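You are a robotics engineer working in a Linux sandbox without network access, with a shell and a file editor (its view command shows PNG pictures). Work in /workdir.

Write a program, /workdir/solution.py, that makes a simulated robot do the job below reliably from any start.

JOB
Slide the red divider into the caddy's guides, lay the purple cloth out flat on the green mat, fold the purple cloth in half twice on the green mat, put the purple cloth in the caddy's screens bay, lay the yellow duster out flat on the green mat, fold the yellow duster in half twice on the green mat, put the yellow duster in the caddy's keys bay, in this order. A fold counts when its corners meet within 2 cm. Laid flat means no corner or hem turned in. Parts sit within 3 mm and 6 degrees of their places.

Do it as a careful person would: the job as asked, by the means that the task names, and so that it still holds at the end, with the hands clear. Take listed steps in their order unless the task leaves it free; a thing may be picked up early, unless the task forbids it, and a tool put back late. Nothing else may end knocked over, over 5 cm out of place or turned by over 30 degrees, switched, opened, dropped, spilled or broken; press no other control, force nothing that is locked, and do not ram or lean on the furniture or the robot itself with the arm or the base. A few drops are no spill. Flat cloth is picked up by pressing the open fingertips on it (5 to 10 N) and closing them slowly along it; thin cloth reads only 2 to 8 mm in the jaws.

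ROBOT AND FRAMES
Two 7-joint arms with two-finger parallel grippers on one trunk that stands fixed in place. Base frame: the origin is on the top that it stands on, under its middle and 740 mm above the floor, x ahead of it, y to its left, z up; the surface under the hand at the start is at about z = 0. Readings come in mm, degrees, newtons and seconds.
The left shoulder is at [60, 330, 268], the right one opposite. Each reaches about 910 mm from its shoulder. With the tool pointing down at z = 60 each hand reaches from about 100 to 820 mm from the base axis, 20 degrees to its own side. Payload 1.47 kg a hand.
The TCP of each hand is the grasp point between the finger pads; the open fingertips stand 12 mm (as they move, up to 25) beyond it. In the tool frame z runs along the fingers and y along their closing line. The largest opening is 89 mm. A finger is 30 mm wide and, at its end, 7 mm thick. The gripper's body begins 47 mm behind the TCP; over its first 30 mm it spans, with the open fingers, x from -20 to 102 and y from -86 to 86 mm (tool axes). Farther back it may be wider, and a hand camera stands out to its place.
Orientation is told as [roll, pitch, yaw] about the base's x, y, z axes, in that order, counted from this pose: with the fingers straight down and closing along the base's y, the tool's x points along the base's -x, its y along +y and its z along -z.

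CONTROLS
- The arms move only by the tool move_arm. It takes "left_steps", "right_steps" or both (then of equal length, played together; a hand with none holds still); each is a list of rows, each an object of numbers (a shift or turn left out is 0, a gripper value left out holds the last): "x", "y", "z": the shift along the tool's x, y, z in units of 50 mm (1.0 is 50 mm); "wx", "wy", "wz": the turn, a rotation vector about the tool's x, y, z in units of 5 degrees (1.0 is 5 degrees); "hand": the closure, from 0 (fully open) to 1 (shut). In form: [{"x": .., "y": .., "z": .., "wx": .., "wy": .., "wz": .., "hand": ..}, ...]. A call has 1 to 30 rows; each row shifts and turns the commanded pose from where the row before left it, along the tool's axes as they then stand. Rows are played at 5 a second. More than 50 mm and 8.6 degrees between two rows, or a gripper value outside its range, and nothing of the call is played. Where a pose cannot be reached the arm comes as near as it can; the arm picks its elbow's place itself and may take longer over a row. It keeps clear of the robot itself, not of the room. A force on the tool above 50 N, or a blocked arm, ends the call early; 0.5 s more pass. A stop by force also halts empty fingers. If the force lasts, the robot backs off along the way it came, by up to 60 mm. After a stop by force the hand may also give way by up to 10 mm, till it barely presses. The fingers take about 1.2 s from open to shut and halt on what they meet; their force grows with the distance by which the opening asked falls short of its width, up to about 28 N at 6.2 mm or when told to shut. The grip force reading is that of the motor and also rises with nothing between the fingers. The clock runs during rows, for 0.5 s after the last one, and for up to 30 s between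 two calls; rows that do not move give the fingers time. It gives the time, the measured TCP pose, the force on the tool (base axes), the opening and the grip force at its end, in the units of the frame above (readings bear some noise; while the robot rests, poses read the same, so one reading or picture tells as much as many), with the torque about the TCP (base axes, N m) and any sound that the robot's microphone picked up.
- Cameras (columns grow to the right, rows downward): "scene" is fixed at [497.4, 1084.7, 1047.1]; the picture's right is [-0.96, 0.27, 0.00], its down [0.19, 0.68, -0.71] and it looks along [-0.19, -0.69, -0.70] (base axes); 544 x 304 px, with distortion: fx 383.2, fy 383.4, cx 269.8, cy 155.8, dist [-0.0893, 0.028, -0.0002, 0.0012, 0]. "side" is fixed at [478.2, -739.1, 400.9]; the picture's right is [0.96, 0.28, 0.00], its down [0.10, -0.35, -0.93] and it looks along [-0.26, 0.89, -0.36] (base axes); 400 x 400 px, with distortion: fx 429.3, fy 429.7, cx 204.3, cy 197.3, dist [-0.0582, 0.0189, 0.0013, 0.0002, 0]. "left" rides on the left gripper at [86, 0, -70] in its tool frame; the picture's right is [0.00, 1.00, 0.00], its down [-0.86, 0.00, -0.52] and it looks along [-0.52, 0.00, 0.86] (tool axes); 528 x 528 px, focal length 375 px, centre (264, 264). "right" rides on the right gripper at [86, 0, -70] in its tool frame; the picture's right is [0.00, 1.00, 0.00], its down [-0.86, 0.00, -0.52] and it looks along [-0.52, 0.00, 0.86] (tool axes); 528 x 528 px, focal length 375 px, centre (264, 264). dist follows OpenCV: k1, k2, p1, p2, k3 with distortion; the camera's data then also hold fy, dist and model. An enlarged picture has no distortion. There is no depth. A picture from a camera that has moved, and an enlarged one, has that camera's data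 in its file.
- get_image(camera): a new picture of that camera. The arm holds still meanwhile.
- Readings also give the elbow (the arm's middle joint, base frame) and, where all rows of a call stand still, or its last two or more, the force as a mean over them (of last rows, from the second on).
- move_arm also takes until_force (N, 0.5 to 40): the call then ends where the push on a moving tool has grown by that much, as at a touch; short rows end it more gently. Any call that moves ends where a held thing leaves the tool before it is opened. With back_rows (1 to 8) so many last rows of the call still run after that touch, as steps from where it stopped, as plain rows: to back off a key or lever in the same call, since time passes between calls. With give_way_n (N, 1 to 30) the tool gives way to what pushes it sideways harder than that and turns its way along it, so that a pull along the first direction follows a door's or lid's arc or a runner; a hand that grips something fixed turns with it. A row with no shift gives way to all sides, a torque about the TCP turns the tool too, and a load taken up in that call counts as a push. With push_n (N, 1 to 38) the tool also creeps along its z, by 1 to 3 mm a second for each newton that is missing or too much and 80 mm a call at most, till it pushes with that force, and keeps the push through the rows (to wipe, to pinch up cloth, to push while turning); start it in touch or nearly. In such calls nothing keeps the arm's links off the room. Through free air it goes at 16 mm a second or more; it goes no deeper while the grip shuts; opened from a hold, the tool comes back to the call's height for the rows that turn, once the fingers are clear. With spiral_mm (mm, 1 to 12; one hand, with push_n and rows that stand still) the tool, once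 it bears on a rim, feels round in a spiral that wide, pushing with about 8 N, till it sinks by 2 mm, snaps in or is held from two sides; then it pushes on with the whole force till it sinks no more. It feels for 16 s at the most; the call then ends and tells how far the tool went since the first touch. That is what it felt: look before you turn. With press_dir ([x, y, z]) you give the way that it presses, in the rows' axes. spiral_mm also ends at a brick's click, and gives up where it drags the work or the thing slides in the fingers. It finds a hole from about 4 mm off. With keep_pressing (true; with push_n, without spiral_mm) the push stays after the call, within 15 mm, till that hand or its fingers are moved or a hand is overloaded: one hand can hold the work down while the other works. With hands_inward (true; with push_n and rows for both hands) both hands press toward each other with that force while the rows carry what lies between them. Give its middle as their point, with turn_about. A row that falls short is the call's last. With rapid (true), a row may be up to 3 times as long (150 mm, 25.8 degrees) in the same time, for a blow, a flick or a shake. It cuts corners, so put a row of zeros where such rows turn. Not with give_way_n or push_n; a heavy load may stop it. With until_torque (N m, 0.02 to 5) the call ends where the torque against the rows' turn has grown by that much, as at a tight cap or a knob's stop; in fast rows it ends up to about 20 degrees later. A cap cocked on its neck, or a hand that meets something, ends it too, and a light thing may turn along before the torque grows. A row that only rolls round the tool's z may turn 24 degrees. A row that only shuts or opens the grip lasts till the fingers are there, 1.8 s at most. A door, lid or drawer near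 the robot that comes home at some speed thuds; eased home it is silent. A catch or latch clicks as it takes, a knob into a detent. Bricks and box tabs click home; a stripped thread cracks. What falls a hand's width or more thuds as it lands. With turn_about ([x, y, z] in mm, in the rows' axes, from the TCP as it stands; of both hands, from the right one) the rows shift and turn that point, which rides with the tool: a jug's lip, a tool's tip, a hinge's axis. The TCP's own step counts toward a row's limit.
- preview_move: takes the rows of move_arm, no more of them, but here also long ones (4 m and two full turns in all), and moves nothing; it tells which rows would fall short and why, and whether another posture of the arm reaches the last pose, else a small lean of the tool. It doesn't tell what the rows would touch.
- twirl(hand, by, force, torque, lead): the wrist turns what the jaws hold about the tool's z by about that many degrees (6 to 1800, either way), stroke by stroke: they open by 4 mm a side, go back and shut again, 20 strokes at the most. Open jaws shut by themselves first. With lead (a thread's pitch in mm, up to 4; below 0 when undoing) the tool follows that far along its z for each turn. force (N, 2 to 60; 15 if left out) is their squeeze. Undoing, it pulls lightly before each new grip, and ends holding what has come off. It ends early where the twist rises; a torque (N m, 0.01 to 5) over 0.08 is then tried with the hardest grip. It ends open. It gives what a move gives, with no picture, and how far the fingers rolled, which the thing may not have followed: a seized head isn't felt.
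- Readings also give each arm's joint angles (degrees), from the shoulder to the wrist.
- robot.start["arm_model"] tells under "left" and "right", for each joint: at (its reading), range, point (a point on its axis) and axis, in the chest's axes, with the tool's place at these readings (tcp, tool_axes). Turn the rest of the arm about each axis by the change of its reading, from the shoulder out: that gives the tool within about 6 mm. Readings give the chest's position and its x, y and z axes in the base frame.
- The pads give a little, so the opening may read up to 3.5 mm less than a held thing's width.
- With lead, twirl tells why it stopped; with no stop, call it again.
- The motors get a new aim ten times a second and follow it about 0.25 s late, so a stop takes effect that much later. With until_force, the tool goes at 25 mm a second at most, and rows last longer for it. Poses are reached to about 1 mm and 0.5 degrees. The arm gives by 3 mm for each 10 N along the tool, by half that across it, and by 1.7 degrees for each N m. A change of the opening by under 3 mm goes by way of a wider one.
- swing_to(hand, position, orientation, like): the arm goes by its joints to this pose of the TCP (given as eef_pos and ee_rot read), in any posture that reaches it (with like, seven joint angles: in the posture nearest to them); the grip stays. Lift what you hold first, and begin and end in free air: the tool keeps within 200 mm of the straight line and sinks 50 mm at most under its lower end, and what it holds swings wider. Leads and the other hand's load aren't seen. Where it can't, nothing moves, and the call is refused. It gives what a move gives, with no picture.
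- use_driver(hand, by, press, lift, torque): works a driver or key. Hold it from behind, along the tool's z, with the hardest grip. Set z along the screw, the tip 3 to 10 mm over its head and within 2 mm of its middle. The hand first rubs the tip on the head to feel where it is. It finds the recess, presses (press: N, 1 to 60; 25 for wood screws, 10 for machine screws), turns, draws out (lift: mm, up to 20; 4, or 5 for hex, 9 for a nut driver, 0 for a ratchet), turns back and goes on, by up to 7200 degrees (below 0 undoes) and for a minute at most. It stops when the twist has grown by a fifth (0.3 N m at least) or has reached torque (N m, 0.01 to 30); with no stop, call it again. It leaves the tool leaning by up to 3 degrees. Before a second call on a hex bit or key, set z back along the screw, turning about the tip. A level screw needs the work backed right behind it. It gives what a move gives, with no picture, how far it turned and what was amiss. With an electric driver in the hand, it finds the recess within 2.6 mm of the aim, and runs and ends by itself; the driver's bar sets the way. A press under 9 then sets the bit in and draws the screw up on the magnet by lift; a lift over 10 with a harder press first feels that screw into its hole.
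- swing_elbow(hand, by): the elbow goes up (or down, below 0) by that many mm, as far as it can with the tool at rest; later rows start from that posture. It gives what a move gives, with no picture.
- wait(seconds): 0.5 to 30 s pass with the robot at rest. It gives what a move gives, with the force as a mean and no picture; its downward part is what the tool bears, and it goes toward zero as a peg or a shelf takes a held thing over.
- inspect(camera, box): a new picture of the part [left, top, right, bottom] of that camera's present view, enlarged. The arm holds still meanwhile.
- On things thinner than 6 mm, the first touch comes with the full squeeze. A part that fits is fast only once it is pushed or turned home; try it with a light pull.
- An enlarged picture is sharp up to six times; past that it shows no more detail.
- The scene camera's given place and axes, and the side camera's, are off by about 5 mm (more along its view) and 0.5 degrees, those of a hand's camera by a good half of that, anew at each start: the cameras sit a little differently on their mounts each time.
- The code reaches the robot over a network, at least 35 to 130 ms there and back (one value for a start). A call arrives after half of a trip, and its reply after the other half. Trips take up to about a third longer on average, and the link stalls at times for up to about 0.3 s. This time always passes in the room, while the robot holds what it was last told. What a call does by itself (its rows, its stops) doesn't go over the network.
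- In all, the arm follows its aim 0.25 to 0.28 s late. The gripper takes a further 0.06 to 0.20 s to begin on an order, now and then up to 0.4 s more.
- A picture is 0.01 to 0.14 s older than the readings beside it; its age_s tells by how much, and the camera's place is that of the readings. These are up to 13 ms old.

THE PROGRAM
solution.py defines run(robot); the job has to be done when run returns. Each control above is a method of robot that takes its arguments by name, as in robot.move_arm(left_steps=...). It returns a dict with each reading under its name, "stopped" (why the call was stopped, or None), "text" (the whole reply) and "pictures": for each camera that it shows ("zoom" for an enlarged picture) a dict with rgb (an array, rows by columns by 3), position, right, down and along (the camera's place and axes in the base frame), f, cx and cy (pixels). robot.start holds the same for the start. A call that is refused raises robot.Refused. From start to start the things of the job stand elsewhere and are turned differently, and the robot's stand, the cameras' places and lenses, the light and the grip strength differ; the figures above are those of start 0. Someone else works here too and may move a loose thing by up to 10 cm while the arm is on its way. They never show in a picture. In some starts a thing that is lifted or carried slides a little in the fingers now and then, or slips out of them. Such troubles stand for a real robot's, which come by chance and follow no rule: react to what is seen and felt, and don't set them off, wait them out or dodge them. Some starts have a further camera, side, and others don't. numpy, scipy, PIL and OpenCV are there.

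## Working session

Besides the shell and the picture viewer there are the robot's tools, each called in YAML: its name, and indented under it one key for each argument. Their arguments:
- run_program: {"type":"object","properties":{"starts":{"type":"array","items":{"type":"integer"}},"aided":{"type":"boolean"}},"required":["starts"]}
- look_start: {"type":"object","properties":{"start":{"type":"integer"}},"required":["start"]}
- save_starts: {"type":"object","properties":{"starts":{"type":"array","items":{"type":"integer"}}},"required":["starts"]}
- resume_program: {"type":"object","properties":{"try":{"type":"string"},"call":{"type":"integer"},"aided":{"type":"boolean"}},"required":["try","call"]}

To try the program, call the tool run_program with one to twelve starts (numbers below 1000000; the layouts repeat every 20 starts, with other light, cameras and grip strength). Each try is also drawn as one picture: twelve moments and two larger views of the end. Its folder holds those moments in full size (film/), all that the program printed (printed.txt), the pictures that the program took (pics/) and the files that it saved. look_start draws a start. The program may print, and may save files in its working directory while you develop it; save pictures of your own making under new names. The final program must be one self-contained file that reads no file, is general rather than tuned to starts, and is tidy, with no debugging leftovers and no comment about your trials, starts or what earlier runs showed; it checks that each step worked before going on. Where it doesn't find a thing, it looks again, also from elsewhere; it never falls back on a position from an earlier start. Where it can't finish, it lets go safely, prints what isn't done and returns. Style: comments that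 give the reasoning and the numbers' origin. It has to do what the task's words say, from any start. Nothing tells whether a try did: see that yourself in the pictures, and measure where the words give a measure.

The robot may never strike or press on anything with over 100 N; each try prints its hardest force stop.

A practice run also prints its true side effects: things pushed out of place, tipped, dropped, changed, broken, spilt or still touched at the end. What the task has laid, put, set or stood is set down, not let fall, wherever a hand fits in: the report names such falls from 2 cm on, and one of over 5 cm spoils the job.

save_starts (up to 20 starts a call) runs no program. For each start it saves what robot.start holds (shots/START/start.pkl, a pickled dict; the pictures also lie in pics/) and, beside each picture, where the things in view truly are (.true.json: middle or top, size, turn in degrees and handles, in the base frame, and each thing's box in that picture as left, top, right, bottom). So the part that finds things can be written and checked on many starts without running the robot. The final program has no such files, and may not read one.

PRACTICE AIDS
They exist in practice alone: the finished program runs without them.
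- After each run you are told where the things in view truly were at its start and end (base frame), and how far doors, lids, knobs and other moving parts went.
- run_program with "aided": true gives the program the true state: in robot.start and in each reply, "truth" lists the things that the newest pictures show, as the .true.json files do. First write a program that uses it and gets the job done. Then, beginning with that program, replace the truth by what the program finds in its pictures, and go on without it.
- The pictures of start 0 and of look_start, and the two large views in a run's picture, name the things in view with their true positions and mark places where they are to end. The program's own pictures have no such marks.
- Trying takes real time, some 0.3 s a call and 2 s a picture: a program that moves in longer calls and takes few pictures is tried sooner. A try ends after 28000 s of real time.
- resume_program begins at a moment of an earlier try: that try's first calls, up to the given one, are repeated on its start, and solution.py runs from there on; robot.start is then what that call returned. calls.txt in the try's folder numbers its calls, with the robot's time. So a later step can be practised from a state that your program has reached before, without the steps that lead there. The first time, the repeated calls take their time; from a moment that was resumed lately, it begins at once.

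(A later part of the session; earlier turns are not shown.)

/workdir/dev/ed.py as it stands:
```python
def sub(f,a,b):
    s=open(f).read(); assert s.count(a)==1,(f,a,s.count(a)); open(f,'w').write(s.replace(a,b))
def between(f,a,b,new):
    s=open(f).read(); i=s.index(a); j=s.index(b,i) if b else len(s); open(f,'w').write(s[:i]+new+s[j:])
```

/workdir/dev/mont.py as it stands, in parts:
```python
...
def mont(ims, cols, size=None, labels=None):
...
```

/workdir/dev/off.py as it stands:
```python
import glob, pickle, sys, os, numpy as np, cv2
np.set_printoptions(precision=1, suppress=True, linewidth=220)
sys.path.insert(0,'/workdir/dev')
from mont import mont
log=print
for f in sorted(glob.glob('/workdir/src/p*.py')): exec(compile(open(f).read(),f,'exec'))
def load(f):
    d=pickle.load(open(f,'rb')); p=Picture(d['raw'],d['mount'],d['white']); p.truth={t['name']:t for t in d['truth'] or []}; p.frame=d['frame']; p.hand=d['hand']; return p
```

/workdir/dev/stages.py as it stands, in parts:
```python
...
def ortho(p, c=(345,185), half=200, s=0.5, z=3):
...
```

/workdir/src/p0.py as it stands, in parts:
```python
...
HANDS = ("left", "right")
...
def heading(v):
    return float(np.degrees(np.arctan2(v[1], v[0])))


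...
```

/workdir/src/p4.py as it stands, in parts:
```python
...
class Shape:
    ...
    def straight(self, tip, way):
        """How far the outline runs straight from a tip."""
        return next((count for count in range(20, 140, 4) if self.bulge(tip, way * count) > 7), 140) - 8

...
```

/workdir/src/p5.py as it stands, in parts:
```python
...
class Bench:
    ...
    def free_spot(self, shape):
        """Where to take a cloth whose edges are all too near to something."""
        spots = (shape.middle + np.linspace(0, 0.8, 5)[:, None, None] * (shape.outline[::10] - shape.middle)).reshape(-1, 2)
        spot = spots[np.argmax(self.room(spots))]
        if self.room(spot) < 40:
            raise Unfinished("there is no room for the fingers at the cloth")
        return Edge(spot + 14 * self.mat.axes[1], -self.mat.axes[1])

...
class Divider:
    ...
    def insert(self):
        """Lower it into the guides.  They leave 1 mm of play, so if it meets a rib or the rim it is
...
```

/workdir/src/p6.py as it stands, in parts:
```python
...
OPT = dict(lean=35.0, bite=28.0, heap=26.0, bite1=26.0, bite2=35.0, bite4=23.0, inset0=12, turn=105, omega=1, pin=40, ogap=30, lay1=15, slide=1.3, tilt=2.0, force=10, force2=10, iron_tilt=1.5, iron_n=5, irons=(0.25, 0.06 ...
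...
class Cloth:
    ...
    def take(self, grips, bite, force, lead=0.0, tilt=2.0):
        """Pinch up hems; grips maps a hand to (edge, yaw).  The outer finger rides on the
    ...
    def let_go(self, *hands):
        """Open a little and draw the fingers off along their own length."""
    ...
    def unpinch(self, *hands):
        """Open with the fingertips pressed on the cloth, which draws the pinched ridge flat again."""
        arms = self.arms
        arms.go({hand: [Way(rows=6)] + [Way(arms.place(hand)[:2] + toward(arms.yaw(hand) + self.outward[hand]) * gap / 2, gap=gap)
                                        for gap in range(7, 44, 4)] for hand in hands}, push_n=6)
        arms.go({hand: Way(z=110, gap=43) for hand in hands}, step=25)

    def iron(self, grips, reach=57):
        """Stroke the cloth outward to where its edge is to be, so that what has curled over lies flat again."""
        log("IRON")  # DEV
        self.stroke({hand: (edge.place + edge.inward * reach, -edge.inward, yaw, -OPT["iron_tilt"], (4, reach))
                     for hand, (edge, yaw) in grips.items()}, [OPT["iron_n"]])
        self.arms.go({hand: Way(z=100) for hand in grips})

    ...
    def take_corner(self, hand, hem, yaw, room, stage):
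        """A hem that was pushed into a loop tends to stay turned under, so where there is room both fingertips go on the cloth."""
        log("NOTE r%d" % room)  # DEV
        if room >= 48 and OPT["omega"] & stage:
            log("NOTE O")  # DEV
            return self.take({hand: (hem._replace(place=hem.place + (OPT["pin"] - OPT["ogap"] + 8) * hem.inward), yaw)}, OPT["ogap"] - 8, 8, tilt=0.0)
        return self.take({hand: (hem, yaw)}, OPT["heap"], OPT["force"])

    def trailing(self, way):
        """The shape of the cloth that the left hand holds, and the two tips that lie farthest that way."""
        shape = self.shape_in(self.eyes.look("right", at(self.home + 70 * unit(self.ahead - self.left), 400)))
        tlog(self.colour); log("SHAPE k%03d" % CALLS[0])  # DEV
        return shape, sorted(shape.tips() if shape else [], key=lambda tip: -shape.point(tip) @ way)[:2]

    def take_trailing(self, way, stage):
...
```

```bash
cd /workdir && cat src/p1.py src/p2.py src/p4.py
```

```text
# ---------------------------------------------------------------------- arms

# A waypoint of one hand; what is left out stays as it was.  lean is the way
# (x, y) that the wrist stands off the TCP, with the angle as its length.
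Way = namedtuple("Way", "place yaw lean gap z rows", defaults=(None,) * 5 + (1,))
UPRIGHT = (0.0, 0.0)


def tool_axes(yaw, lean):
    return turned([-lean[1], lean[0], 0]) @ turned([0, 0, yaw]) @ TOOL_DOWN


def yaw_and_lean(axes):
    up = -axes[:, 2]
    lean = unit(up[:2]) * np.degrees(np.arccos(np.clip(up[2], -1, 1)))
    return heading(-(turned([lean[1], -lean[0], 0]) @ axes)[:, 0]), lean


def easy_yaw(hand, place):
    """The yaw at which the wrist is in the middle of its 350 degrees of travel."""
    return heading(np.asarray(place)[:2] - SHOULDER[hand]) - 180


class Arms:
    """Moves the hands through waypoints given in the base frame."""

    def __init__(self, robot):
        self.robot = robot
        self.reply = robot.start
        self.aim = {hand: self.measured(hand) for hand in HANDS}

    def frame(self, hand):
        """The measured place and axes of the tool."""
        turn = Rotation.from_euler("xyz", self.reply[hand + "_ee_rot"], degrees=True)
        return np.array(self.reply[hand + "_eef_pos"], float), turn.as_matrix() @ TOOL_DOWN

    def measured(self, hand):
        place, axes = self.frame(hand)
        yaw, lean = yaw_and_lean(axes)
        return np.array([*place, nearest(yaw, easy_yaw(hand, place)), *lean])

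    def place(self, hand):
        return self.aim[hand][:3].copy()

    def yaw(self, hand):
        return self.aim[hand][3]

    def gap(self, hand):
        return self.reply[hand + "_opening"]

    def force(self, hand):
        return np.array(self.reply[hand + "_contact_force"])

    def rows(self, paths, step, turn):
        """Cut the hands' paths into rows of at most that step and turn."""
        paths = {hand: [path] if isinstance(path, Way) else path for hand, path in paths.items()}
        now = {hand: self.aim[hand].copy() for hand in paths}
        rows = {hand: [] for hand in paths}
        for ways in itertools.zip_longest(*paths.values(), fillvalue=Way()):
            goals, count = [], 1
            for hand, way in zip(paths, ways):
                goal = now[hand].copy()
                for first, value in ((0, way.place), (2, way.z), (3, way.yaw), (4, way.lean)):
                    if value is not None:
                        goal[first:first + np.size(value)] = value
                change = goal - now[hand]
                count = int(np.ceil(max(count, way.rows, length(change[:3]) / step, length(change[3:]) / turn)))
                goals.append(goal)
            for hand, way, goal in zip(paths, ways, goals):
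                poses = np.linspace(now[hand], goal, count + 1)
                for a, b in zip(poses, poses[1:]):
                    axes = tool_axes(a[3], a[4:])
                    shift = axes.T @ (b - a)[:3]
                    spin = Rotation.from_matrix(axes.T @ tool_axes(b[3], b[4:])).as_rotvec(degrees=True)
                    row = dict(zip(("x", "y", "z", "wx", "wy", "wz"), map(float, [*shift / 50, *spin / 5])))
                    if way.gap is not None:
                        row["hand"] = float(np.clip(1 - way.gap / WIDE_OPEN, 0, 1))
                    rows[hand].append(row)
                now[hand] = goal
        return rows, now

    def can(self, paths):
        """Whether the arms reach all these waypoints."""
        rows, _ = self.rows(paths, 400, 60)
        try:
            reply = self.robot.preview_move(**{hand + "_steps": r[:30] for hand, r in rows.items()})
        except self.robot.Refused:
            return False
        if "fall short" in reply["text"]: log("   preview", len(next(iter(rows.values()))), reply["text"][:250].replace("\n", " | "))  # DEV
        return "fall short" not in reply["text"]

    def go(self, paths, step=45.0, turn=8.0, rest=0, **options):
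        """Follow the paths, then stand for rest rows.  False if they were cut short."""
        rows, goals = self.rows(paths, step, turn)
        rows = {hand: r + [{"x": 0.0}] * rest for hand, r in rows.items()}
        for first in range(0, max(map(len, rows.values())), 30):
            steps = {hand + "_steps": r[first:first + 30] for hand, r in rows.items()}
            self.reply = self.robot.move_arm(**steps, **options)
            log_move(self, steps, goals, options)  # DEV
            if self.reply["stopped"]:
                break
        arrived = not self.reply["stopped"]
        for hand, goal in goals.items():
            # Rows go on from the last aim, unless the arm did not get there.
            seen = self.measured(hand)
            if "push_n" in options:
                goal[2] = seen[2]
            lack = length(seen[:3] - goal[:3]) - 0.3 * length(self.force(hand))  # it gives 3 mm for 10 N
            if self.reply["stopped"] or lack > 8:
                goal, arrived = seen, False
            elif rest and lack > 1.5:
                goal[:3] = seen[:3]
            self.aim[hand] = goal
        return arrived

    def settle(self, hand, spot, yaw):
        """Stand a hand upright over a spot more exactly than one move does (1 mm, 0.5
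        degrees), by adding to its aim what it is seen to lack."""
        for _ in range(3):
            seen = self.measured(hand)
            if length(seen[:2] - spot) < 0.45 and length(seen[3:] - (yaw, 0, 0)) < 0.3:
                return
            self.aim[hand] = seen
            self.go({hand: Way(spot, yaw, UPRIGHT)}, step=10, rest=1)


# ------------------------------------------------------------------- cameras

# Each colour as a score that is positive on it, from r = (R - G) / sum and
# b = (B - G) / sum with the table balanced to grey.  The limits lie half way
# between the table (0, 0) or the mat (-0.15, -0.05) and purple (0.06, 0.19),
# yellow (0.08, -0.24) or red (0.33, 0); second terms shut out wood and blue.
COLOURS = {
    "green": lambda r, b: np.minimum(-r - 0.07, 0.04 - b),
    "purple": lambda r, b: np.minimum(b + 0.3 * r - 0.08, r + 0.09),
    "yellow": lambda r, b: np.minimum(-b - 0.14, -b - 1.7 * r),
    "red": lambda r, b: r - 0.12 - np.abs(b),
}


class Picture:
    """A picture with its camera; mount corrects the camera's place and axes."""

    def __init__(self, raw, mount=np.zeros(6), white=None):
        self.raw = raw
        rgb = cv2.GaussianBlur(raw["rgb"].astype(np.float32), (0, 0), 0.7)
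        if white is None:
            pale = (rgb.min(2) > 0.7 * rgb.max(2)) & (rgb.min(2) > 60)
            white = np.median(rgb[pale], 0) if pale.any() else np.ones(3)
        self.white = white
        self.rgb = (rgb * white.mean() / white).astype(np.float32)
        self.centre = np.array([raw["cx"], raw["cy"]])
        self.remount(mount)

    def remount(self, mount):
        axes = np.array([self.raw[name] for name in ("right", "down", "along")]).T
        self.place = self.raw["position"] + axes @ mount[:3]
        self.axes = axes @ turned(mount[3:])

    def pixels(self, points):
        local = (points - self.place) @ self.axes
        return self.centre + self.raw["f"] * local[..., :2] / np.maximum(local[..., 2:], 1)

    def rays(self, pixels):
        return (pixels - self.centre) / self.raw["f"] @ self.axes.T[:2] + self.axes[:, 2]

    def on_level(self, pixels, z):
        rays = self.rays(pixels)
        return self.place[:2] + rays[..., :2] * (z - self.place[2]) / np.minimum(rays[..., 2:], -1e-3)

    def margin(self, pixels):
        """How many pixels from the picture's border."""
        return np.minimum(pixels, self.rgb.shape[1::-1] - pixels).min(-1)

    def plan(self, rect, z, scale):
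        """A level rectangle's brightness, with scale pixels a mm, and each pixel's place."""
        u, v = ((np.arange(n) - (n - 1) / 2) / scale for n in np.round(rect.size * scale).astype(int))
        places = rect.middle + np.dstack(np.meshgrid(u, v)) @ rect.axes
        pixels = self.pixels(np.dstack([places, np.full(places.shape[:2], z)])) - 0.5
        return cv2.remap(self.rgb.mean(2), pixels.astype(np.float32), None, cv2.INTER_LINEAR), places

    def score(self, colour):
        red, green, blue = cv2.split(self.rgb)
        total = red + green + blue + 20  # 20 keeps the grain of dark parts colourless
        return COLOURS[colour]((red - green) / total, (blue - green) / total)

    def blobs(self, colour, z, least):
        """Outlines, in fractions of pixels, of the patches of over least mm2, largest first."""
        score = self.score(colour)
        slope = np.dstack(np.gradient(score)[::-1])
        mask = cv2.morphologyEx((score > 0).astype(np.uint8), cv2.MORPH_CLOSE, np.ones((3, 3)))
        found = []
        for contour in cv2.findContours(mask, cv2.RETR_EXTERNAL, cv2.CHAIN_APPROX_NONE)[0]:
            u, v = contour[:, 0].T
            to_edge = -slope[v, u] * (score[v, u] / ((slope[v, u] ** 2).sum(1) + 1e-9))[:, None]
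            pixels = contour[:, 0] + 0.5 + np.clip(to_edge, -1, 1)
            places = self.on_level(pixels, z)
            if WORKPLACE.outside(places.mean(0)) < 0 and area(places) > least:
                found.append(pixels)
        return sorted(found, key=area, reverse=True)


class Eyes:
    """The two hand cameras."""

    def __init__(self, robot, arms):
        self.robot, self.arms = robot, arms
        self.mount = {hand: np.zeros(6) for hand in HANDS}
        self.white = dict.fromkeys(HANDS)

    def snap(self, hand, point=None, width=None):
        """A picture from where the hand is, enlarged to that width round a point if one is given."""
        if point is None:
            raw = self.robot.get_image(camera=hand)["pictures"][hand]
        else:
            whole = self.robot.start["pictures"][hand]
            whole = FIRST_PICS[hand]  # DEV
            size = len(whole["rgb"])
            place, axes = self.arms.frame(hand)
            x, y, z = (point - place) @ axes - CAMERA_IN_TOOL
            scale = whole["f"] / (0.86 * z - 0.52 * x)  # 0.86, 0.52: the camera's tilt on the hand
            half = np.clip(scale * width / 2, size / 12, size / 2)
            middle = np.clip(size / 2 + scale * np.array([y, -0.86 * x - 0.52 * z]), half, size - half)
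            box = [int(v) for v in (*middle - half, *middle + half)]
            raw = self.robot.inspect(camera=hand, box=box)["pictures"]["zoom"]
        keep(hand, raw, self)  # DEV
        return Picture(raw, self.mount[hand], self.white[hand])

    def go_to(self, hand, camera, yaw=None, pitch=19.0, gap=WIDE_OPEN):
        """Put the camera at a place.  At a pitch of 19 degrees the part of the
        picture that the fingers leave free is centred straight below it."""
        yaw = easy_yaw(hand, camera) if yaw is None else nearest(yaw, easy_yaw(hand, camera))
        lean = toward(yaw) * pitch
        self.arms.go({hand: Way(camera - tool_axes(yaw, lean) @ CAMERA_IN_TOOL, yaw, lean, gap)}, rest=2)

    def look(self, hand, *view, **options):
        self.go_to(hand, *view, **options)
        return self.snap(hand)

    def calibrate(self, hand, spot):
        """Find the camera's true mount, as that for which the mat's edges seen from
        four sides fall on one rectangle.  Returns the rectangle."""
        turns = np.array([120, 40, -40, -120])
        if self.arms.yaw(hand) < easy_yaw(hand, spot):
            turns = -turns
        pictures = [self.look(hand, at(spot, height), easy_yaw(hand, spot) + turn, pitch)
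                    for turn, pitch, height in zip(turns, (14, 34, 30, 12), (370, 290, 400, 330))]
        self.white[hand] = np.median([p.white / p.white.mean() for p in pictures], 0)
        pictures = [p for p in pictures if p.blobs("green", MAT_TOP, 30000)]
        if len(pictures) < 3:
            return None
        edges = [p.blobs("green", MAT_TOP, 30000)[0] for p in pictures]
        edges = [e[p.margin(e) > 4][::3] for p, e in zip(pictures, edges)]

        def places(mount):
            for picture in pictures:
                picture.remount(mount)
            return np.vstack([p.on_level(e, MAT_TOP) for p, e in zip(pictures, edges)])

        def misfit(x, used):
            # The mount is known to within about 3 mm and 0.3 degrees.
            expected = x[:6] / [3, 3, 3, 0.3, 0.3, 0.3]
            return np.r_[Rect(x[6:8], x[8], x[9:]).outside(places(x[:6])[used]), expected]

        mat = Rect.around(places(np.zeros(6)))
        x = np.r_[np.zeros(6), mat.middle, mat.angle, mat.size]
        for limit in (12, 4, 1.5):  # sheds the edges of whatever hides a part of the mat
            used = np.abs(misfit(x, slice(None))[:-6]) < limit
            x = least_squares(misfit, x, args=(used,)).x
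        self.mount[hand] = x[:6]
        log("CALIB", hand, np.round(x, 2).tolist(), used.mean(), misfit(x, used).std())  # DEV
        return Rect(x[6:8], x[8], x[9:]) if used.mean() > 0.5 else None


# ------------------------------------------------------------ seeing a cloth

# A place on a cloth's outline and the way into the cloth from there.
Edge = namedtuple("Edge", "place inward")


class Shape:
    """A cloth as seen from above."""

    def __init__(self, picture, pixels, z):
        self.picture, self.z = picture, z
        self.whole = picture.margin(pixels).min() > 2
        points = picture.on_level(pixels, z)
        if cv2.contourArea(points.astype(np.float32), True) < 0:
            points = points[::-1]
        points = gaussian_filter1d(points, 1.0, axis=0, mode="wrap")
        points = np.vstack([points, points[:1]])
        way = np.r_[0, np.cumsum(np.linalg.norm(np.diff(points, axis=0), axis=1))]
        # Anticlockwise, a point for each mm.
        self.outline = np.stack([np.interp(np.arange(way[-1]), way, c) for c in points.T], 1)
        self.middle = self.outline.mean(0)
        self.cover = area(self.outline) / CLOTH_SIDE ** 2
        self.corners = self.fit_corners()

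    def fit_corners(self):
        """Where the lines through the middle parts of the four sides meet, anticlockwise."""
        corners = Rect.around(self.outline).corners
        for _ in range(2):
            normals, offsets = [], []
            for a, b in zip(corners, np.roll(corners, -1, 0)):
                along, depth = ((self.outline - a) @ v / length(b - a) ** 2 for v in (b - a, perp(b - a)))
                side = self.outline[(np.abs(along - 0.5) < 0.36) & (depth < 0.2)]
                if len(side) < 20:
                    return corners
                line = cv2.fitLine(side.astype(np.float32), cv2.DIST_L1, 0, 0.01, 0.01)[:, 0]
                normals.append(perp(line[:2]))
                offsets.append(normals[-1] @ line[2:])
            if max(abs(normals[i - 1] @ normals[i]) for i in range(4)) > 0.4:
                return corners
            corners = np.array([np.linalg.solve([normals[i - 1], normals[i]], [offsets[i - 1], offsets[i]])
                                for i in range(4)], float)
        return corners

    def sides(self):
        """The lengths of the sides; side i runs from corner i to the next."""
        return np.linalg.norm(np.roll(self.corners, -1, 0) - self.corners, axis=1)

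    def missing(self):
        """How far the cloth stays short of each corner."""
        return cKDTree(self.outline).query(self.corners)[0]

    def crooked(self):
        """How far each hem strays from its line."""
        lines = np.linspace(self.corners, np.roll(self.corners, -1, 0), 41)[5:-5]
        return cKDTree(self.outline).query(lines)[0].max(0)

    def side_edge(self, i, share=0.5):
        """The point at that share of side i."""
        a, b = self.corners[i % 4], self.corners[(i + 1) % 4]
        return Edge(a + (b - a) * share, unit(perp(b - a)))

    def side_toward(self, direction):
        return int(np.argmax((self.corners + np.roll(self.corners, -1, 0)) @ direction))

    def point(self, index):
        return self.outline[np.mod(index, len(self.outline))]

    def index(self, place):
        return int(np.argmin(np.linalg.norm(self.outline - place, axis=1)))

    def turns(self, reach):
        """By how much the outline turns at each point, taken over that reach to either side."""
        a, b = self.outline - np.roll(self.outline, reach, 0), np.roll(self.outline, -reach, 0) - self.outline
        return np.degrees(np.arctan2(a[:, 0] * b[:, 1] - a[:, 1] * b[:, 0], (a * b).sum(1)))

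    def tips(self):
        """The indices at which the outline turns by over 35 degrees."""
        turns = (self.turns(8) + self.turns(20)) / 2
        return np.flatnonzero((turns == maximum_filter1d(turns, 31, mode="wrap")) & (turns > 35))

    def cornerlike(self, tip):
        """The cloth's own corners stand far out and are square at any reach (78 degrees, with blur)."""
        return length(self.point(tip) - self.middle) - sum(abs(self.turns(reach)[tip] - 78) for reach in (8, 16, 24))

    def hem(self, tip, way, inset):
        """The edge at that inset from a tip, going anticlockwise (way 1) or clockwise (-1)."""
        edge = self.point(tip + way * (max(6, inset - 16) + np.arange(32)))
        inward, middle = way * unit(perp(edge[-1] - edge[0])), self.point(tip + way * inset)
        return Edge(middle + inward * ((edge - middle) @ inward).min(), inward)

    def bulge(self, first, count):
        """How far a stretch of the outline strays from its chord."""
        points = self.point(first + np.sign(count) * np.arange(abs(count) + 1)) - self.point(first)
        return np.abs(points @ unit(perp(points[-1]))).max()

    def straight(self, tip, way):
        """How far the outline runs straight from a tip."""
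        return next((count for count in range(20, 140, 4) if self.bulge(tip, way * count) > 7), 140) - 8

    def bare_sides(self):
        """The stretches (flaw, first tip, last tip) that look like a whole side between square corners."""
        found = []
        for first, last in itertools.permutations(self.tips(), 2):
            chord, count = self.point(last) - self.point(first), (last - first) % len(self.outline)
            if abs(length(chord) - CLOTH_SIDE + 8) < 28 and count < 1.15 * CLOTH_SIDE:
                skew = max(abs((self.point(tip + way * reach) - self.point(tip)) @ unit(chord))
                           for tip, way in ((first, -1), (last, 1)) for reach in (20, 45))
                found.append((self.bulge(first, count) + skew + abs(length(chord) - CLOTH_SIDE + 4) / 2, first, last))
        log("BARE", [(round(f), self.point(a).round().tolist(), self.point(b).round().tolist()) for f, a, b in found])  # DEV
        return [side for side in found if side[0] < 42]
```

```bash
cd /workdir && sed -n 1,125p src/p5.py && cat dev/wrap.py dev/ed.py && diff old/src7/p6.py src/p6.py | head -150
```

```text
# ------------------------------------------------------------- the workplace

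class Bench:
    """What all steps share: the arms, the cameras and where the mat and caddy are."""

    def __init__(self, robot):
        self.arms = Arms(robot)
        self.eyes = Eyes(robot, self.arms)
        self.mat = self.caddy = self.stand = None

    def park(self, *hands):
        """Take hands up and to their own sides, out of the other's way and view."""
        paths = {}
        for hand in hands:
            now = self.arms.place(hand)
            spot = at(SHOULDER[hand] + (290, 190), 260)
            if length(now - spot) > 15:
                paths[hand] = [Way(z=max(now[2], 130)), Way(spot, easy_yaw(hand, spot), UPRIGHT)]
        if paths:
            self.arms.go(paths)

    def scan(self, first, gap=WIDE_OPEN, hands=HANDS):
        """Pictures of the table: of one spot first, then of all of it, from two directions."""
        spots = [np.array([x, y], float) for x in (300, 460) for y in (-330, -90, 190, 480)]
        for turn in (0, 70):
            for spot in [first] + sorted(spots, key=lambda s: length(s - first)):
                hand = "left" if spot[1] > 90 else "right"
                if hand in hands:
                    self.park(OTHER[hand])
                    yield self.eyes.look(hand, at(spot, 430), easy_yaw(hand, spot) + turn, gap=gap)

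    def sightings(self, colour, least, spot):
        """Places to look for a thing: where it is expected, then wherever a scan shows its colour."""
        yield spot
        for picture in self.scan(spot):
            for pixels in picture.blobs(colour, 15, least)[:1]:
                yield picture.on_level(pixels, 15).mean(0)

    @staticmethod
    def reaches(hand, spot):
        return NEAREST_REACH < length(spot - SHOULDER[hand]) < 700

    def hand_for(self, spot):
        """The hand to work at a spot, with the other one parked."""
        hand = "left" if spot[1] > 0 and (self.reaches("left", spot) or not self.reaches("right", spot)) else "right"
        self.park(OTHER[hand])
        return hand

    def bay(self, end):
        """The half of the caddy at one end: -1 for SCREENS, 1 for KEYS."""
        return Rect(self.caddy.middle + end * CADDY_SIZE[0] / 4 * self.caddy.axes[0], self.caddy.angle, CADDY_SIZE / (2, 1))

    def room(self, spots):
        """How far spots are from the caddy's walls, the divider and the divider's stand."""
        walls = self.caddy.outside(spots)
        divider = self.caddy._replace(size=CADDY_SIZE * (0, 1)).outside(spots)
        return np.min([np.abs(walls), divider, self.stand.outside(spots)], 0)

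    def free(self, spot):
        return self.room(spot) > 28

    def free_spot(self, shape):
        """Where to take a cloth whose edges are all too near to something."""
        spots = (shape.middle + np.linspace(0, 0.8, 5)[:, None, None] * (shape.outline[::10] - shape.middle)).reshape(-1, 2)
        spot = spots[np.argmax(self.room(spots))]
        if self.room(spot) < 40:
            raise Unfinished("there is no room for the fingers at the cloth")
        return Edge(spot + 14 * self.mat.axes[1], -self.mat.axes[1])

    def glimpse(self, colour, least, otherwise, hands=HANDS):
        """Where the pictures of the start show a colour within these hands' reach, as a first spot to look at."""
        for camera in ("left", "right", "scene", "side"):
            if camera in self.arms.robot.start["pictures"]:
                picture = Picture(self.arms.robot.start["pictures"][camera])
                for pixels in picture.blobs(colour, 15, least):
                    spot = picture.on_level(pixels, 15).mean(0)
                    if any(length(spot - SHOULDER[hand]) < 650 for hand in hands):
                        return spot
        return np.array(otherwise, float)

    def find_mat(self):
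        for picture in self.scan(self.glimpse("green", 60000, (350, 100))):
            for pixels in picture.blobs("green", MAT_TOP, 50000)[:1]:
                spot, seen = Rect.around(picture.on_level(pixels, MAT_TOP)).middle, []
                for hand in HANDS:
                    self.park(OTHER[hand])
                    seen.append(self.eyes.calibrate(hand, spot))
                if all(seen):
                    self.mat = Rect(seen[0].middle, nearest(seen[0].angle, 0, 90), seen[0].size)
                    return
        raise Unfinished("the green mat is not to be seen")

    def find_caddy(self, spot):
        """Find the empty caddy by its labels, then exactly by its guides.  The right hand keeps its grip."""
        for picture in self.scan(spot, None, ["right"]):
            rough = caddy_by_labels(picture)
            if rough is None:
                continue
            self.eyes.go_to("right", at(rough.middle, 260), nearest(rough.angle, -150, 180), gap=None)
            ends = []
            for outward in (rough.angle + 90, rough.angle - 90):
                near = rough.middle + toward(outward) * GUIDE_SPAN / 2
                ends.append(guide_near(self.eyes.snap("right", at(near, GUIDE_TOP), 70), near, outward))
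            if all(end is not None for end in ends) and abs(length(ends[0] - ends[1]) - GUIDE_SPAN) < 3:
                self.caddy = Rect(np.mean(ends, 0), heading(ends[0] - ends[1]) - 90, CADDY_SIZE)
                log("CADDY", self.caddy)  # DEV
                return True
        return False

    def track_caddy(self):
        """Find the caddy again by the divider in it, since a cloth may cover a label."""
        for picture in itertools.chain([self.eyes.snap("right")], self.scan(self.caddy.middle, None, ["right"])):
            for pixels in picture.blobs("red", 30, 600)[:1]:
                rough = Rect.around(picture.on_level(pixels, 30))
                pose = fit_divider([picture], [standing(self.caddy.middle, self.caddy.angle + 90),
                                               standing(rough.middle, rough.angle)], (0, 1, 5))
                if pose:
                    self.caddy = Rect(pose[0][:2], nearest(heading(pose[1][:, 1]), self.caddy.angle, 180), CADDY_SIZE)
                    return True
        return False


# ---------------------------------------------------------------- the divider

class Divider:

# ---- DEV wrapper
import time, pickle, builtins
np.set_printoptions(precision=1, suppress=True, linewidth=220)
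_log = open("log.txt", "w"); _T0 = time.time(); _n = [0]; LAST = {}; CALLS = [0]
FIRST_PICS = {}
def log(*a):
    builtins.print(*[("%.1f" % x if isinstance(x, float) and abs(x) > 2 else "%.2f" % x if isinstance(x, float) else x) for x in a], file=_log); _log.flush()
def print(*a): log("PRINT", *a)
def log_move(A, steps, goals, options):
    r = A.reply
    log("  mv#%d" % CALLS[0], len(next(iter(steps.values()))), "t=%.1f T=%d" % (r["t"], time.time() - _T0), *["%s %s e%s F%s o%s" % (h[0], A.measured(h), A.measured(h)[:3] - goals[h][:3], np.array(r.get(h + "_mean force", r[h + "_contact_force"])), r[h + "_opening"]) for h in goals], options or "", ("STOP " + r["stopped"][:150]) if r["stopped"] else "", ("SHORT " + r["text"][:400].replace("\n", " | ") + str([r[h + "_joint angles"] for h in goals])) if not options and max(length(A.measured(h)[:3] - goals[h][:3]) for h in goals) > 12 else "", *[(k, v) for k, v in r.items() if "short" in k or "sound" in k or "heard" in k])
def keep(hand, raw, eyes):
    pickle.dump(dict(hand=hand, raw=raw, mount=eyes.mount[hand], white=eyes.white[hand], truth=LAST.get("truth"), frame=eyes.arms.frame(hand)), open("k%03d.pkl" % CALLS[0], "wb"))
def truth(name):
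    return LAST.get("all", {}).get(name)
def tlog(name):
    t = next((x for x in LAST.get("truth") or [] if x["name"].startswith(name)), None)
    if t and "own_corners" in t: log("   TRUTH k%03d" % CALLS[0], np.array(t["own_corners"]).astype(int).tolist(), "open", t["lies_open"], "top", t["top_z"])
    elif t: log("   TRUTH k%03d" % CALLS[0], t["centre"], t["yaw"], t.get("tilt"))
    return t
class Proxy:
    def __init__(self, robot):
        self._r = robot; self.start = dict(robot.start); self.Refused = robot.Refused; self._note(robot.start)
        self.start["pictures"] = dict(self.start["pictures"])
        self.resumed = robot.start.get("t", 1) > 0
        if "t" not in self.start: self.start = dict(robot.wait(seconds=0.5), pictures={})
        for h in HANDS:
            if h not in self.start["pictures"]: self.start["pictures"][h] = self.get_image(camera=h)["pictures"][h]
            FIRST_PICS[h] = self.start["pictures"][h]
    def _note(self, r):
        if r.get("truth") and r.get("pictures"):
            LAST["truth"] = r["truth"]; LAST.setdefault("all", {}).update({x["name"]: x for x in r["truth"]})
    def __getattr__(self, name):
        def call(**kw):
            r = getattr(self._r, name)(**kw); CALLS[0] += 1; self._note(r); return r
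        return call
LAYOUT = [[342.8, 519.5],[428.2, 476.9],[342.8, 509.7],[392.3, 506.8],[375.0, 519.6],[385.7, 511.6],[422.2, 481.9],[372.7, 483.8],[454.0, 471.3],[418.1, 439.2],[309.3, 476.6],[396.0, 482.5],[354.7, 452.3],[372.1, 516.8],[299.9, 387.1],[368.6, 491.9],[364.2, 527.2],[388.9, 509.4],[394.5, 505.0],[387.1, 510.8]]
def layout(robot):
    return int(np.argmin(np.linalg.norm(np.array(LAYOUT) - robot.start["left_eef_pos"][:2], axis=1)))
job = run
def run(robot):
    import traceback
    try: dev_run(Proxy(robot))
    except Exception: log("EXC", traceback.format_exc())
    log("END real", time.time() - _T0)
def sub(f,a,b):
    s=open(f).read(); assert s.count(a)==1,(f,a,s.count(a)); open(f,'w').write(s.replace(a,b))
def between(f,a,b,new):
    s=open(f).read(); i=s.index(a); j=s.index(b,i) if b else len(s); open(f,'w').write(s[:i]+new+s[j:])
3c3
< OPT = dict(lean=35.0, bite=28.0, heap=26.0, bite1=26.0, bite2=35.0, bite4=23.0, inset0=12, turn=70, slide=1.3, tilt=2.0, force=10, force2=10, iron_tilt=1.5, iron_n=5, irons=(0.25, 0.06, 0.44), flap=27, past=9, inset1=22, taut=1, flip=0, smfirst=1, grip2=48, lead=4, lead4=2, irons2=(0.5, 0.12, 0.88), lean2=35, arc=(0.37, 0.24, 0), arc2=(0.46, 0.34, 0), tries=7, again=1, peek=1)  # DEV
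---
> OPT = dict(lean=35.0, bite=28.0, heap=26.0, bite1=26.0, bite2=35.0, bite4=23.0, inset0=12, turn=105, omega=1, pin=40, ogap=30, lay1=15, slide=1.3, tilt=2.0, force=10, force2=10, iron_tilt=1.5, iron_n=5, irons=(0.25, 0.06, 0.44), flap=27, past=12, inset1=22, taut=1, flip=0, smfirst=1, grip2=48, lead=4, lead4=2, irons2=(0.5, 0.12, 0.88), lean2=35, arc=(0.37, 0.24, 0), arc2=(0.46, 0.34, 0), tries=7, again=1, peek=1)  # DEV
44a45
>         self.outward = {}  # toward the hem that a hand holds, as an angle from its yaw
108c109
<     def take(self, grips, bite, force, lead=0.0):
---
>     def take(self, grips, bite, force, lead=0.0, tilt=2.0):
114c115
<             if not self.stroke({hand: (edge.place + edge.inward * depth, -edge.inward, yaw, OPT["tilt"], (depth + 8, depth / 2, 0))
---
>             if not self.stroke({hand: (edge.place + edge.inward * depth, -edge.inward, yaw, tilt, (depth + 8, depth / 2, 0))
118c119,120
<             self.bite.update(dict.fromkeys(grips, depth))
---
>             for hand, (edge, yaw) in grips.items():
>                 self.bite[hand], self.outward[hand] = depth, heading(-edge.inward) - yaw
134a137,143
>     def unpinch(self, *hands):
>         """Open with the fingertips pressed on the cloth, which draws the pinched ridge flat again."""
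>         arms = self.arms
>         arms.go({hand: [Way(rows=6)] + [Way(arms.place(hand)[:2] + toward(arms.yaw(hand) + self.outward[hand]) * gap / 2, gap=gap)
>                                         for gap in range(7, 44, 4)] for hand in hands}, push_n=6)
>         arms.go({hand: Way(z=110, gap=43) for hand in hands}, step=25)
> 
144c153
<     def lay(self, ends, yaws, way, drop, lean=0.0):
---
>     def lay(self, ends, yaws, way, drop, lean=0.0, step=30):
148c157
<                            for e, z in self.LAYING for spot in [end - drop * e * way]] for hand, end in ends.items()})
---
>                            for e, z in self.LAYING for spot in [end - drop * e * way]] for hand, end in ends.items()}, step)
181c190
<         """The grip (hem, yaw, way) at a tip, or None.  The camera is to stand off beyond the tip:
---
>         """The grip (hem, yaw, room behind the hem) at a tip, or None.  The camera is to stand off beyond the tip:
193c202
<                 grips.append((cost, hem, yaw, way))
---
>                 grips.append((cost, hem, yaw, min(shape.straight(tip, -way), shape.straight(tip, way) + 10)))
195a205,212
>     def take_corner(self, hand, hem, yaw, room, stage):
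>         """A hem that was pushed into a loop tends to stay turned under, so where there is room both fingertips go on the cloth."""
>         log("NOTE r%d" % room)  # DEV
>         if room >= 48 and OPT["omega"] & stage:
>             log("NOTE O")  # DEV
>             return self.take({hand: (hem._replace(place=hem.place + (OPT["pin"] - OPT["ogap"] + 8) * hem.inward), yaw)}, OPT["ogap"] - 8, 8, tilt=0.0)
>         return self.take({hand: (hem, yaw)}, OPT["heap"], OPT["force"])
> 
202c219
<     def take_trailing(self, way):
---
>     def take_trailing(self, way, stage):
209c226
<                 return self.take({"right": grip[:2]}, OPT["bite1"], OPT["force"])
---
>                 return self.take_corner("right", *grip, stage)
228c245
<             hem, yaw, _ = grips[skip % len(grips)]
---
>             hem, yaw, room = grips[skip % len(grips)]
230c247
<             hem = self.bench.free_spot(shape)
---
>             hem, room = self.bench.free_spot(shape), 0
233,234c250,251
<         if not (self.take({hand: (hem, yaw)}, OPT["heap"], OPT["force"]) and self.draw_out(hand, self.apart[hand])
<                 and hand == "left" and self.take_trailing(0.5 * self.ahead - self.left)):
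---
>         if not (self.take_corner(hand, hem, yaw, room, 1) and self.draw_out(hand, self.apart[hand])
>                 and hand == "left" and self.take_trailing(0.5 * self.ahead - self.left, 2)):
241c258
<             self.let_go("right")
---
>             self.unpinch("right")
243c260
<             if not self.take_trailing(self.ahead):
---
>             if not self.take_trailing(self.ahead, 4):
247c264
<         yaws = dict(self.apart, left=self.apart["left"] - np.interp(span, (150, 195), (0, OPT["turn"])))
---
>         yaws = dict(self.apart, left=self.apart["left"] - np.interp(span, (130, 165), (0, OPT["turn"])))
249,250c266,269
<         end = self.home + 110 * self.ahead
<         self.lay({h: end + SIDE[h] * span / 2 * self.left for h in HANDS}, yaws, self.ahead, 235)
---
>         end = self.home + 100 * self.ahead
>         if self.lay({h: end + SIDE[h] * span / 2 * self.left for h in HANDS}, yaws, self.ahead, 235):
>             for hand in HANDS * OPT["peek"]: self.eyes.snap(hand, self.arms.place(hand) - (0, 0, 20), 150); log("HELD k%03d" % CALLS[0])  # DEV
>             self.unpinch(*HANDS)
365,368c384,390
<             span = length(self.arms.place("left") - self.arms.place("right"))
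<             self.arms.go({hand: Way(z=CLOTH_SIDE / 2 + FINGERTIP) for hand in HANDS}, step=15, rest=1)
<             if OPT["taut"]: span = self.tauten()
<             self.lay({hand: end + SIDE[hand] * span / 2 * self.left for hand in HANDS}, self.apart, 1.3 * self.ahead, CLOTH_SIDE / 2 - 20, OPT["lean"])
---
>             self.arms.go({hand: Way(z=CLOTH_SIDE / 2 + FINGERTIP + 20) for hand in HANDS}, step=15, rest=1)
>             span = self.tauten()
>             ends = {hand: end + SIDE[hand] * span / 2 * self.left for hand in HANDS}
>             # The halves would shift on each other if they met the mat while they swing.
>             self.arms.go({hand: Way(ends[hand] - 155 * self.ahead, self.apart[hand]) for hand in HANDS}, step=10, rest=8)
>             tlog(self.colour)  # DEV
>             self.lay(ends, self.apart, 1.3 * self.ahead, CLOTH_SIDE / 2 - 20, OPT["lean"], OPT["lay1"])
424c446
<             way = toward(nearest(bay.angle + 90, heading(-edge.inward), 180)) * (-1 if OPT["flip"] else 1)
---
>             way = toward(nearest(bay.angle + 90, heading(-edge.inward), 180))
```

```bash
cd /workdir && cp -r src old/src8 && python3 - <<'E'
exec(open('dev/ed.py').read())
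f='src/p6.py'
between(f,'    def unpinch(self','    def iron(self','')
between(f,'    def take_corner(self','    def trailing(self','')
sub(f,'        self.outward = {}  # toward the hem that a hand holds, as an angle from its yaw\n','')
sub(f,'''            for hand, (edge, yaw) in grips.items():
                self.bite[hand], self.outward[hand] = depth, heading(-edge.inward) - yaw
''','''            self.bite.update(dict.fromkeys(grips, depth))
''')
sub(f,'(hem, yaw, room behind the hem)','(hem, yaw)')
sub(f,'grips.append((cost, hem, yaw, min(shape.straight(tip, -way), shape.straight(tip, way) + 10)))','grips.append((cost, hem, yaw))')
sub(f,'def take_trailing(self, way, stage)','def take_trailing(self, way)')
sub(f,'return self.take_corner("right", *grip, stage)','return self.take({"right": grip}, OPT["bite1"], OPT["force"])')
sub(f,'hem, yaw, room = grips','hem, yaw = grips')
sub(f,'hem, room = self.bench.free_spot(shape), 0','hem = self.bench.free_spot(shape)')
sub(f,'self.take_corner(hand, hem, yaw, room, 1)','self.take({hand: (hem, yaw)}, OPT["heap"], OPT["force"])')
sub(f,'self.take_trailing(0.5 * self.ahead - self.left, 2)','self.take_trailing(0.5 * self.ahead - self.left)')
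sub(f,'self.unpinch("right")','self.let_go("right")')
sub(f,'self.take_trailing(self.ahead, 4)','self.take_trailing(self.ahead)')
sub(f,'(130, 165)','(150, 195)')
sub(f,'            self.unpinch(*HANDS)\n','')
sub(f,'end = self.home + 100 * self.ahead','end = self.home + 110 * self.ahead')
sub(f,' omega=1, pin=40, ogap=30,','')
E
cat dev/unf.py dev/stages.py dev/at.py; ls runs | tail -30; grep -v "  mv#" runs/051_start8/log.txt | cut -c1-230 | sed -n 38,75p
```

```text
import sys; sys.path.insert(0,'/workdir/dev')
from stages import *
ims=[];L=[]
for d in sorted(glob.glob('/workdir/runs/%s_*'%sys.argv[1]),key=lambda d:int(d.split('start')[1])):
    on=False
    for l in open(d+'/log.txt'):
        if l.startswith('DRAG'): on=True
        m=re.match(r"SHAPE (k\d+) cover",l)
        if m and on:
            on=False; ims.append(ortho(load(d+'/'+m.group(1)+'.pkl'),(355,168),150,0.75,3)); L.append(d.split('start')[1]+' '+m.group(1))
o=np.argsort([i[...,2].mean()>i[...,0].mean() for i in ims],kind='stable')
cv2.imwrite('/workdir/tmp/m.png',mont([ims[i] for i in o],8,None,[L[i] for i in o]))
exec(open('/workdir/dev/off.py').read())
import re
def ortho(p, c=(345,185), half=200, s=0.5, z=3):
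    n=int(2*half*s); u=(np.arange(n)+.5)/s-half
    Y,X=np.meshgrid(c[1]-u,c[0]-u)
    uv=p.pixels(np.dstack([X,Y,np.full_like(X,z)])).astype(np.float32)-.5
    im=cv2.remap(np.ascontiguousarray(p.raw["rgb"][:,:,::-1]),uv[...,0],uv[...,1],cv2.INTER_LINEAR)
    im=cv2.convertScaleAbs(im,alpha=min(1.8,235/np.percentile(im,99)))
    for t in p.truth.values():
        for i,k in enumerate(t.get("own_corners",[])):
            u,v=int((c[1]-k[1]+half)*s),int((c[0]-k[0]+half)*s)
            cv2.circle(im,(u,v),2,(0,0,255),-1); cv2.putText(im,"%d"%i,(u+3,v),0,0.35,(255,255,255),1)
    return im
if __name__=="__main__":
    s=float(sys.argv[1]); cols=int(sys.argv[2]); ims=[];L=[]
    for d in sys.argv[3:]:
        d,_,sl=d.partition(':')
        txt=open(d+'/log.txt').read()
        ks=re.findall(r"SHAPE (k\d+)",txt) or re.findall(r"TRUTH (k\d+).*\nSHAPE",txt)
        if sl: ks=eval("ks[%s]"%sl)
        for k in ks:
            p=load(d+'/'+k+'.pkl'); c=p.place[:2] if abs(p.place[1]-185)>150 else (345,185)
            ims.append(ortho(p,c,s=s)); L.append(d.split('start')[1]+' '+k)
        while len(ims)%cols and not os.environ.get('PACK'): ims.append(ims[0]*0); L.append('')
    cv2.imwrite('/workdir/tmp/m.png',mont(ims,cols,None,L))
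# at.py RUNNO[:starts] MARK scale cols half [back] [colour index]: the SHAPE picture before each MARK line
import sys; sys.path.insert(0,'/workdir/dev')
from stages import *
ims=[];L=[]
run,_,sel=sys.argv[1].partition(':')
for d in sorted(glob.glob('/workdir/runs/%s_*'%run),key=lambda d:int(d.split('start')[1])):
    ks=[];n=d.split('start')[1];j=0
    for l in open(d+'/log.txt'):
        m=re.match(r"SHAPE (k\d+) .*corners (\[\[.*?\]\])",l)
        if m: ks.append((m.group(1),np.mean(eval(m.group(2)),0)))
        if l.strip()=='DONE' or l.startswith('DONE spread'): j+=1
        if re.match(sys.argv[2],l) and (not sel or n in sel.split(',') or n+'py'[min(j,1)] in sel.split(',') or sel=='py'[min(j,1)]):
            for b in eval(sys.argv[6]) if len(sys.argv)>6 else [1]:
                k,c=ks[-b]; ims.append(ortho(load(d+'/'+k+'.pkl'),c,float(sys.argv[5]),float(sys.argv[3]),6)); L.append(n+' '+k)
cv2.imwrite('/workdir/tmp/m.png',mont(ims,int(sys.argv[4]),None,L))
050_start19
050_start8
050_start9
051_start10
051_start11
051_start12
051_start13
051_start14
051_start15
051_start16
051_start17
051_start18
051_start19
051_start8
051_start9
052_start8
053_start8
054_start0
054_start1
054_start10
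054_start11
054_start2
054_start3
054_start4
054_start5
054_start6
054_start7
054_start8
054_start9
055_start8
   TRUTH k089 [[337, 322, 3], [331, 71, 11], [330, 56, 13], [338, 303, 3]] open 0.51 top 19.0
SHAPE k089 cover 0.51 corners [[313, 324], [322, 56], [449, 67], [438, 322]] sides [267.8 127.9 255.2 125.3] missing [20.   6.9  0.4  2.6] crooked [9.2 0.6 7.6 8.8]
FOLD1
NEAT [-0.7  1.9  3.2 15.8] 20.0 9.2
TAKE 35.0 {'left': 2.4}
   TRUTH k095 [[337, 322, 3], [326, 97, 30], [343, 75, 14], [338, 303, 3]] open 0.46 top 37.0
JAWS k095
   TRUTH k098 [[338, 325, 3], [320, 297, 22], [327, 270, 27], [338, 303, 3]] open 0.27 top 49.0
NOTE lack11
   TRUTH k103 [[339, 327, 3], [318, 310, 9], [318, 312, 24], [338, 303, 3]] open 0.26 top 26.0
SHAPE k103 cover 0.26 corners [[314, 192], [441, 199], [450, 322], [313, 328]] sides [127.  123.5 137.3 136.4] missing [ 1.8  4.2  5.7 14. ] crooked [0.9 1.  8.5 1.7]
PEEK2
IRON
IRON
IRON
   TRUTH k117 [[339, 328, 3], [319, 312, 4], [319, 319, 9], [338, 303, 3]] open 0.27 top 24.0
SHAPE k117 cover 0.26 corners [[311, 195], [442, 199], [452, 321], [320, 328]] sides [131.2 123.1 131.9 133.8] missing [4.1 4.9 5.2 8.1] crooked [1.4 1.8 2.7 3.4]
FOLD2
NEAT [-2.9  5.2  5.9  7.8] 8.1 3.4
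TAKE 23.0 {'right': 2.6}
  divider fit [0.69, 0.69] [ 330.9 -163.6    4. ] [ 0.  0. 90.]
   TRUTH k126 [[199, -64, 53], [179, -52, 78], [175, -28, 81], [195, -75, 75]] open 0.07 top 191.0
HANG
   TRUTH k130 [[204, -86, 5], [184, -108, 8], [183, -104, 13], [178, -104, 5]] open 0.26 top 28.0
SHAPE k130 cover 0.27 corners [[178, -225], [300, -221], [320, -99], [176, -83]] sides [121.3 123.5 144.9 141.8] missing [ 3.7  3.6  5.2 20. ] crooked [0.7 2.4 9.6 3.1]
STOWED -12.9
DONE
OPT 100 26.0 1 1
   TRUTH k133 [[497, 484, 1], [463, 382, 1], [393, 466, 38], [493, 584, 1]] open 0.28 top 60.0
SHAPE k133 cover 0.28 corners [[390, 553], [427, 386], [514, 410], [490, 607]] sides [171.1  89.6 198.4 113.1] missing [27.2 20.  14.8  1.1] crooked [16.1 10.5 15.4 20. ]
DRAG Edge(place=array([472.1, 391.6]), inward=array([-0.7,  0.8])) -319.4
TAKE 26.0 {'left': 1.8}
   TRUTH k144 [[393, 168, 3], [266, 342, 12], [380, 158, 6], [378, 37, 3]] open 0.47 top 38.0
SHAPE k144
TRAIL (Edge(place=array([385. ,  48.3]), inward=array([-0.9,  0.4])), np.float64(-295.95379012797974), 1)
TAKE 26.0 {'right': 2.0}
SPAN 321.2 1.80 2.00
   TRUTH k155 [[432, 189, 7], [292, 355, 12], [368, 157, 4], [294, 27, 3]] open 0.51 top 28.0
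```

```bash
cd /workdir && cat > dev/h1.py <<'E'
import sys; sys.path.insert(0,'/workdir/dev')
from stages import *
d='runs/051_start8/'
ims=[ortho(load(d+'k133.pkl'),(455,490),130,1.6,5)]
for k in re.findall(r"SHAPE (k\d+)",open(d+'log.txt').read()):
    if 133<int(k[1:])<215: ims.append(ortho(load(d+k+'.pkl'),(345,185),208,1.0,3))
cv2.imwrite('tmp/m.png',mont(ims[:8],4,None,['']*8))
E
python3 dev/h1.py; grep -v "  mv#" runs/051_start8/log.txt | cut -c1-200 | sed -n 76,100p
```

```text
SHAPE k155
NOTE part
   TRUTH k162 [[395, 177, 8], [292, 355, 12], [333, 169, 11], [301, 34, 3]] open 0.43 top 41.0
SHAPE k162
TRAIL (Edge(place=array([391.1, 188.9]), inward=array([-0.9, -0.4])), np.float64(-248.72988479459855), 1)
TAKE 26.0 {'right': 1.7}
SPAN 192.4 1.80 1.70
SPAN 215.5 1.80 1.70
   TRUTH k176 [[472, 45, 9], [474, 285, 3], [225, 310, 3], [223, 75, 3]] open 0.97 top 19.0
SHAPE k176 cover 1.01 corners [[216, 56], [468, 45], [480, 301], [226, 310]] sides [251.7 255.9 254.6 254.6] missing [11.7  0.5 13.4  0.4] crooked [ 5.2  3.4 11.4  1.4]
NOTE sm
LACKS [ 7.  1.  1.  1.  1.  1.  2.  0.  2.  3.  3.  2.  0.  1. 12.  2.  1.  2.  1.  1.  2.  2.  0.  1.  0.  0.  0.  1.]
IRON
IRON
   TRUTH k188 [[473, 48, 9], [471, 279, 3], [230, 314, 4], [231, 71, 3]] open 0.97 top 12.0
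SHAPE k188 cover 1.01 corners [[232, 315], [219, 59], [469, 46], [481, 306]] sides [256.  250.4 259.9 249.5] missing [ 0.4  9.2  1.  18.5] crooked [ 1.8  1.4  2.7 11.4]
BARE [(20, [480.0, 285.0], [230.0, 314.0]), (17, [230.0, 314.0], [217.0, 72.0]), (22, [230.0, 314.0], [233.0, 59.0]), (21, [217.0, 72.0], [473.0, 49.0]), (22, [233.0, 59.0], [473.0, 49.0]), (21, [473.
PLAN {'left': ([460.0, 293.0], -187), 'right': ([252.0, 314.0], -187)} 0.00
TAKE 28.0 {'left': 2.1, 'right': 2.5}
SPAN 208.3 2.1 2.5
IRON
IRON
IRON
   TRUTH k214 [[232, 311, 3], [474, 292, 21], [471, 41, 12], [233, 57, 17]] open 0.98 top 21.0
SHAPE k214 cover 1.02 corners [[216, 55], [474, 45], [486, 296], [229, 309]] sides [258.  252.  257.6 254.3] missing [8.5 0.8 7.3 1.4] crooked [1.  5.5 1.1 2.4]
```

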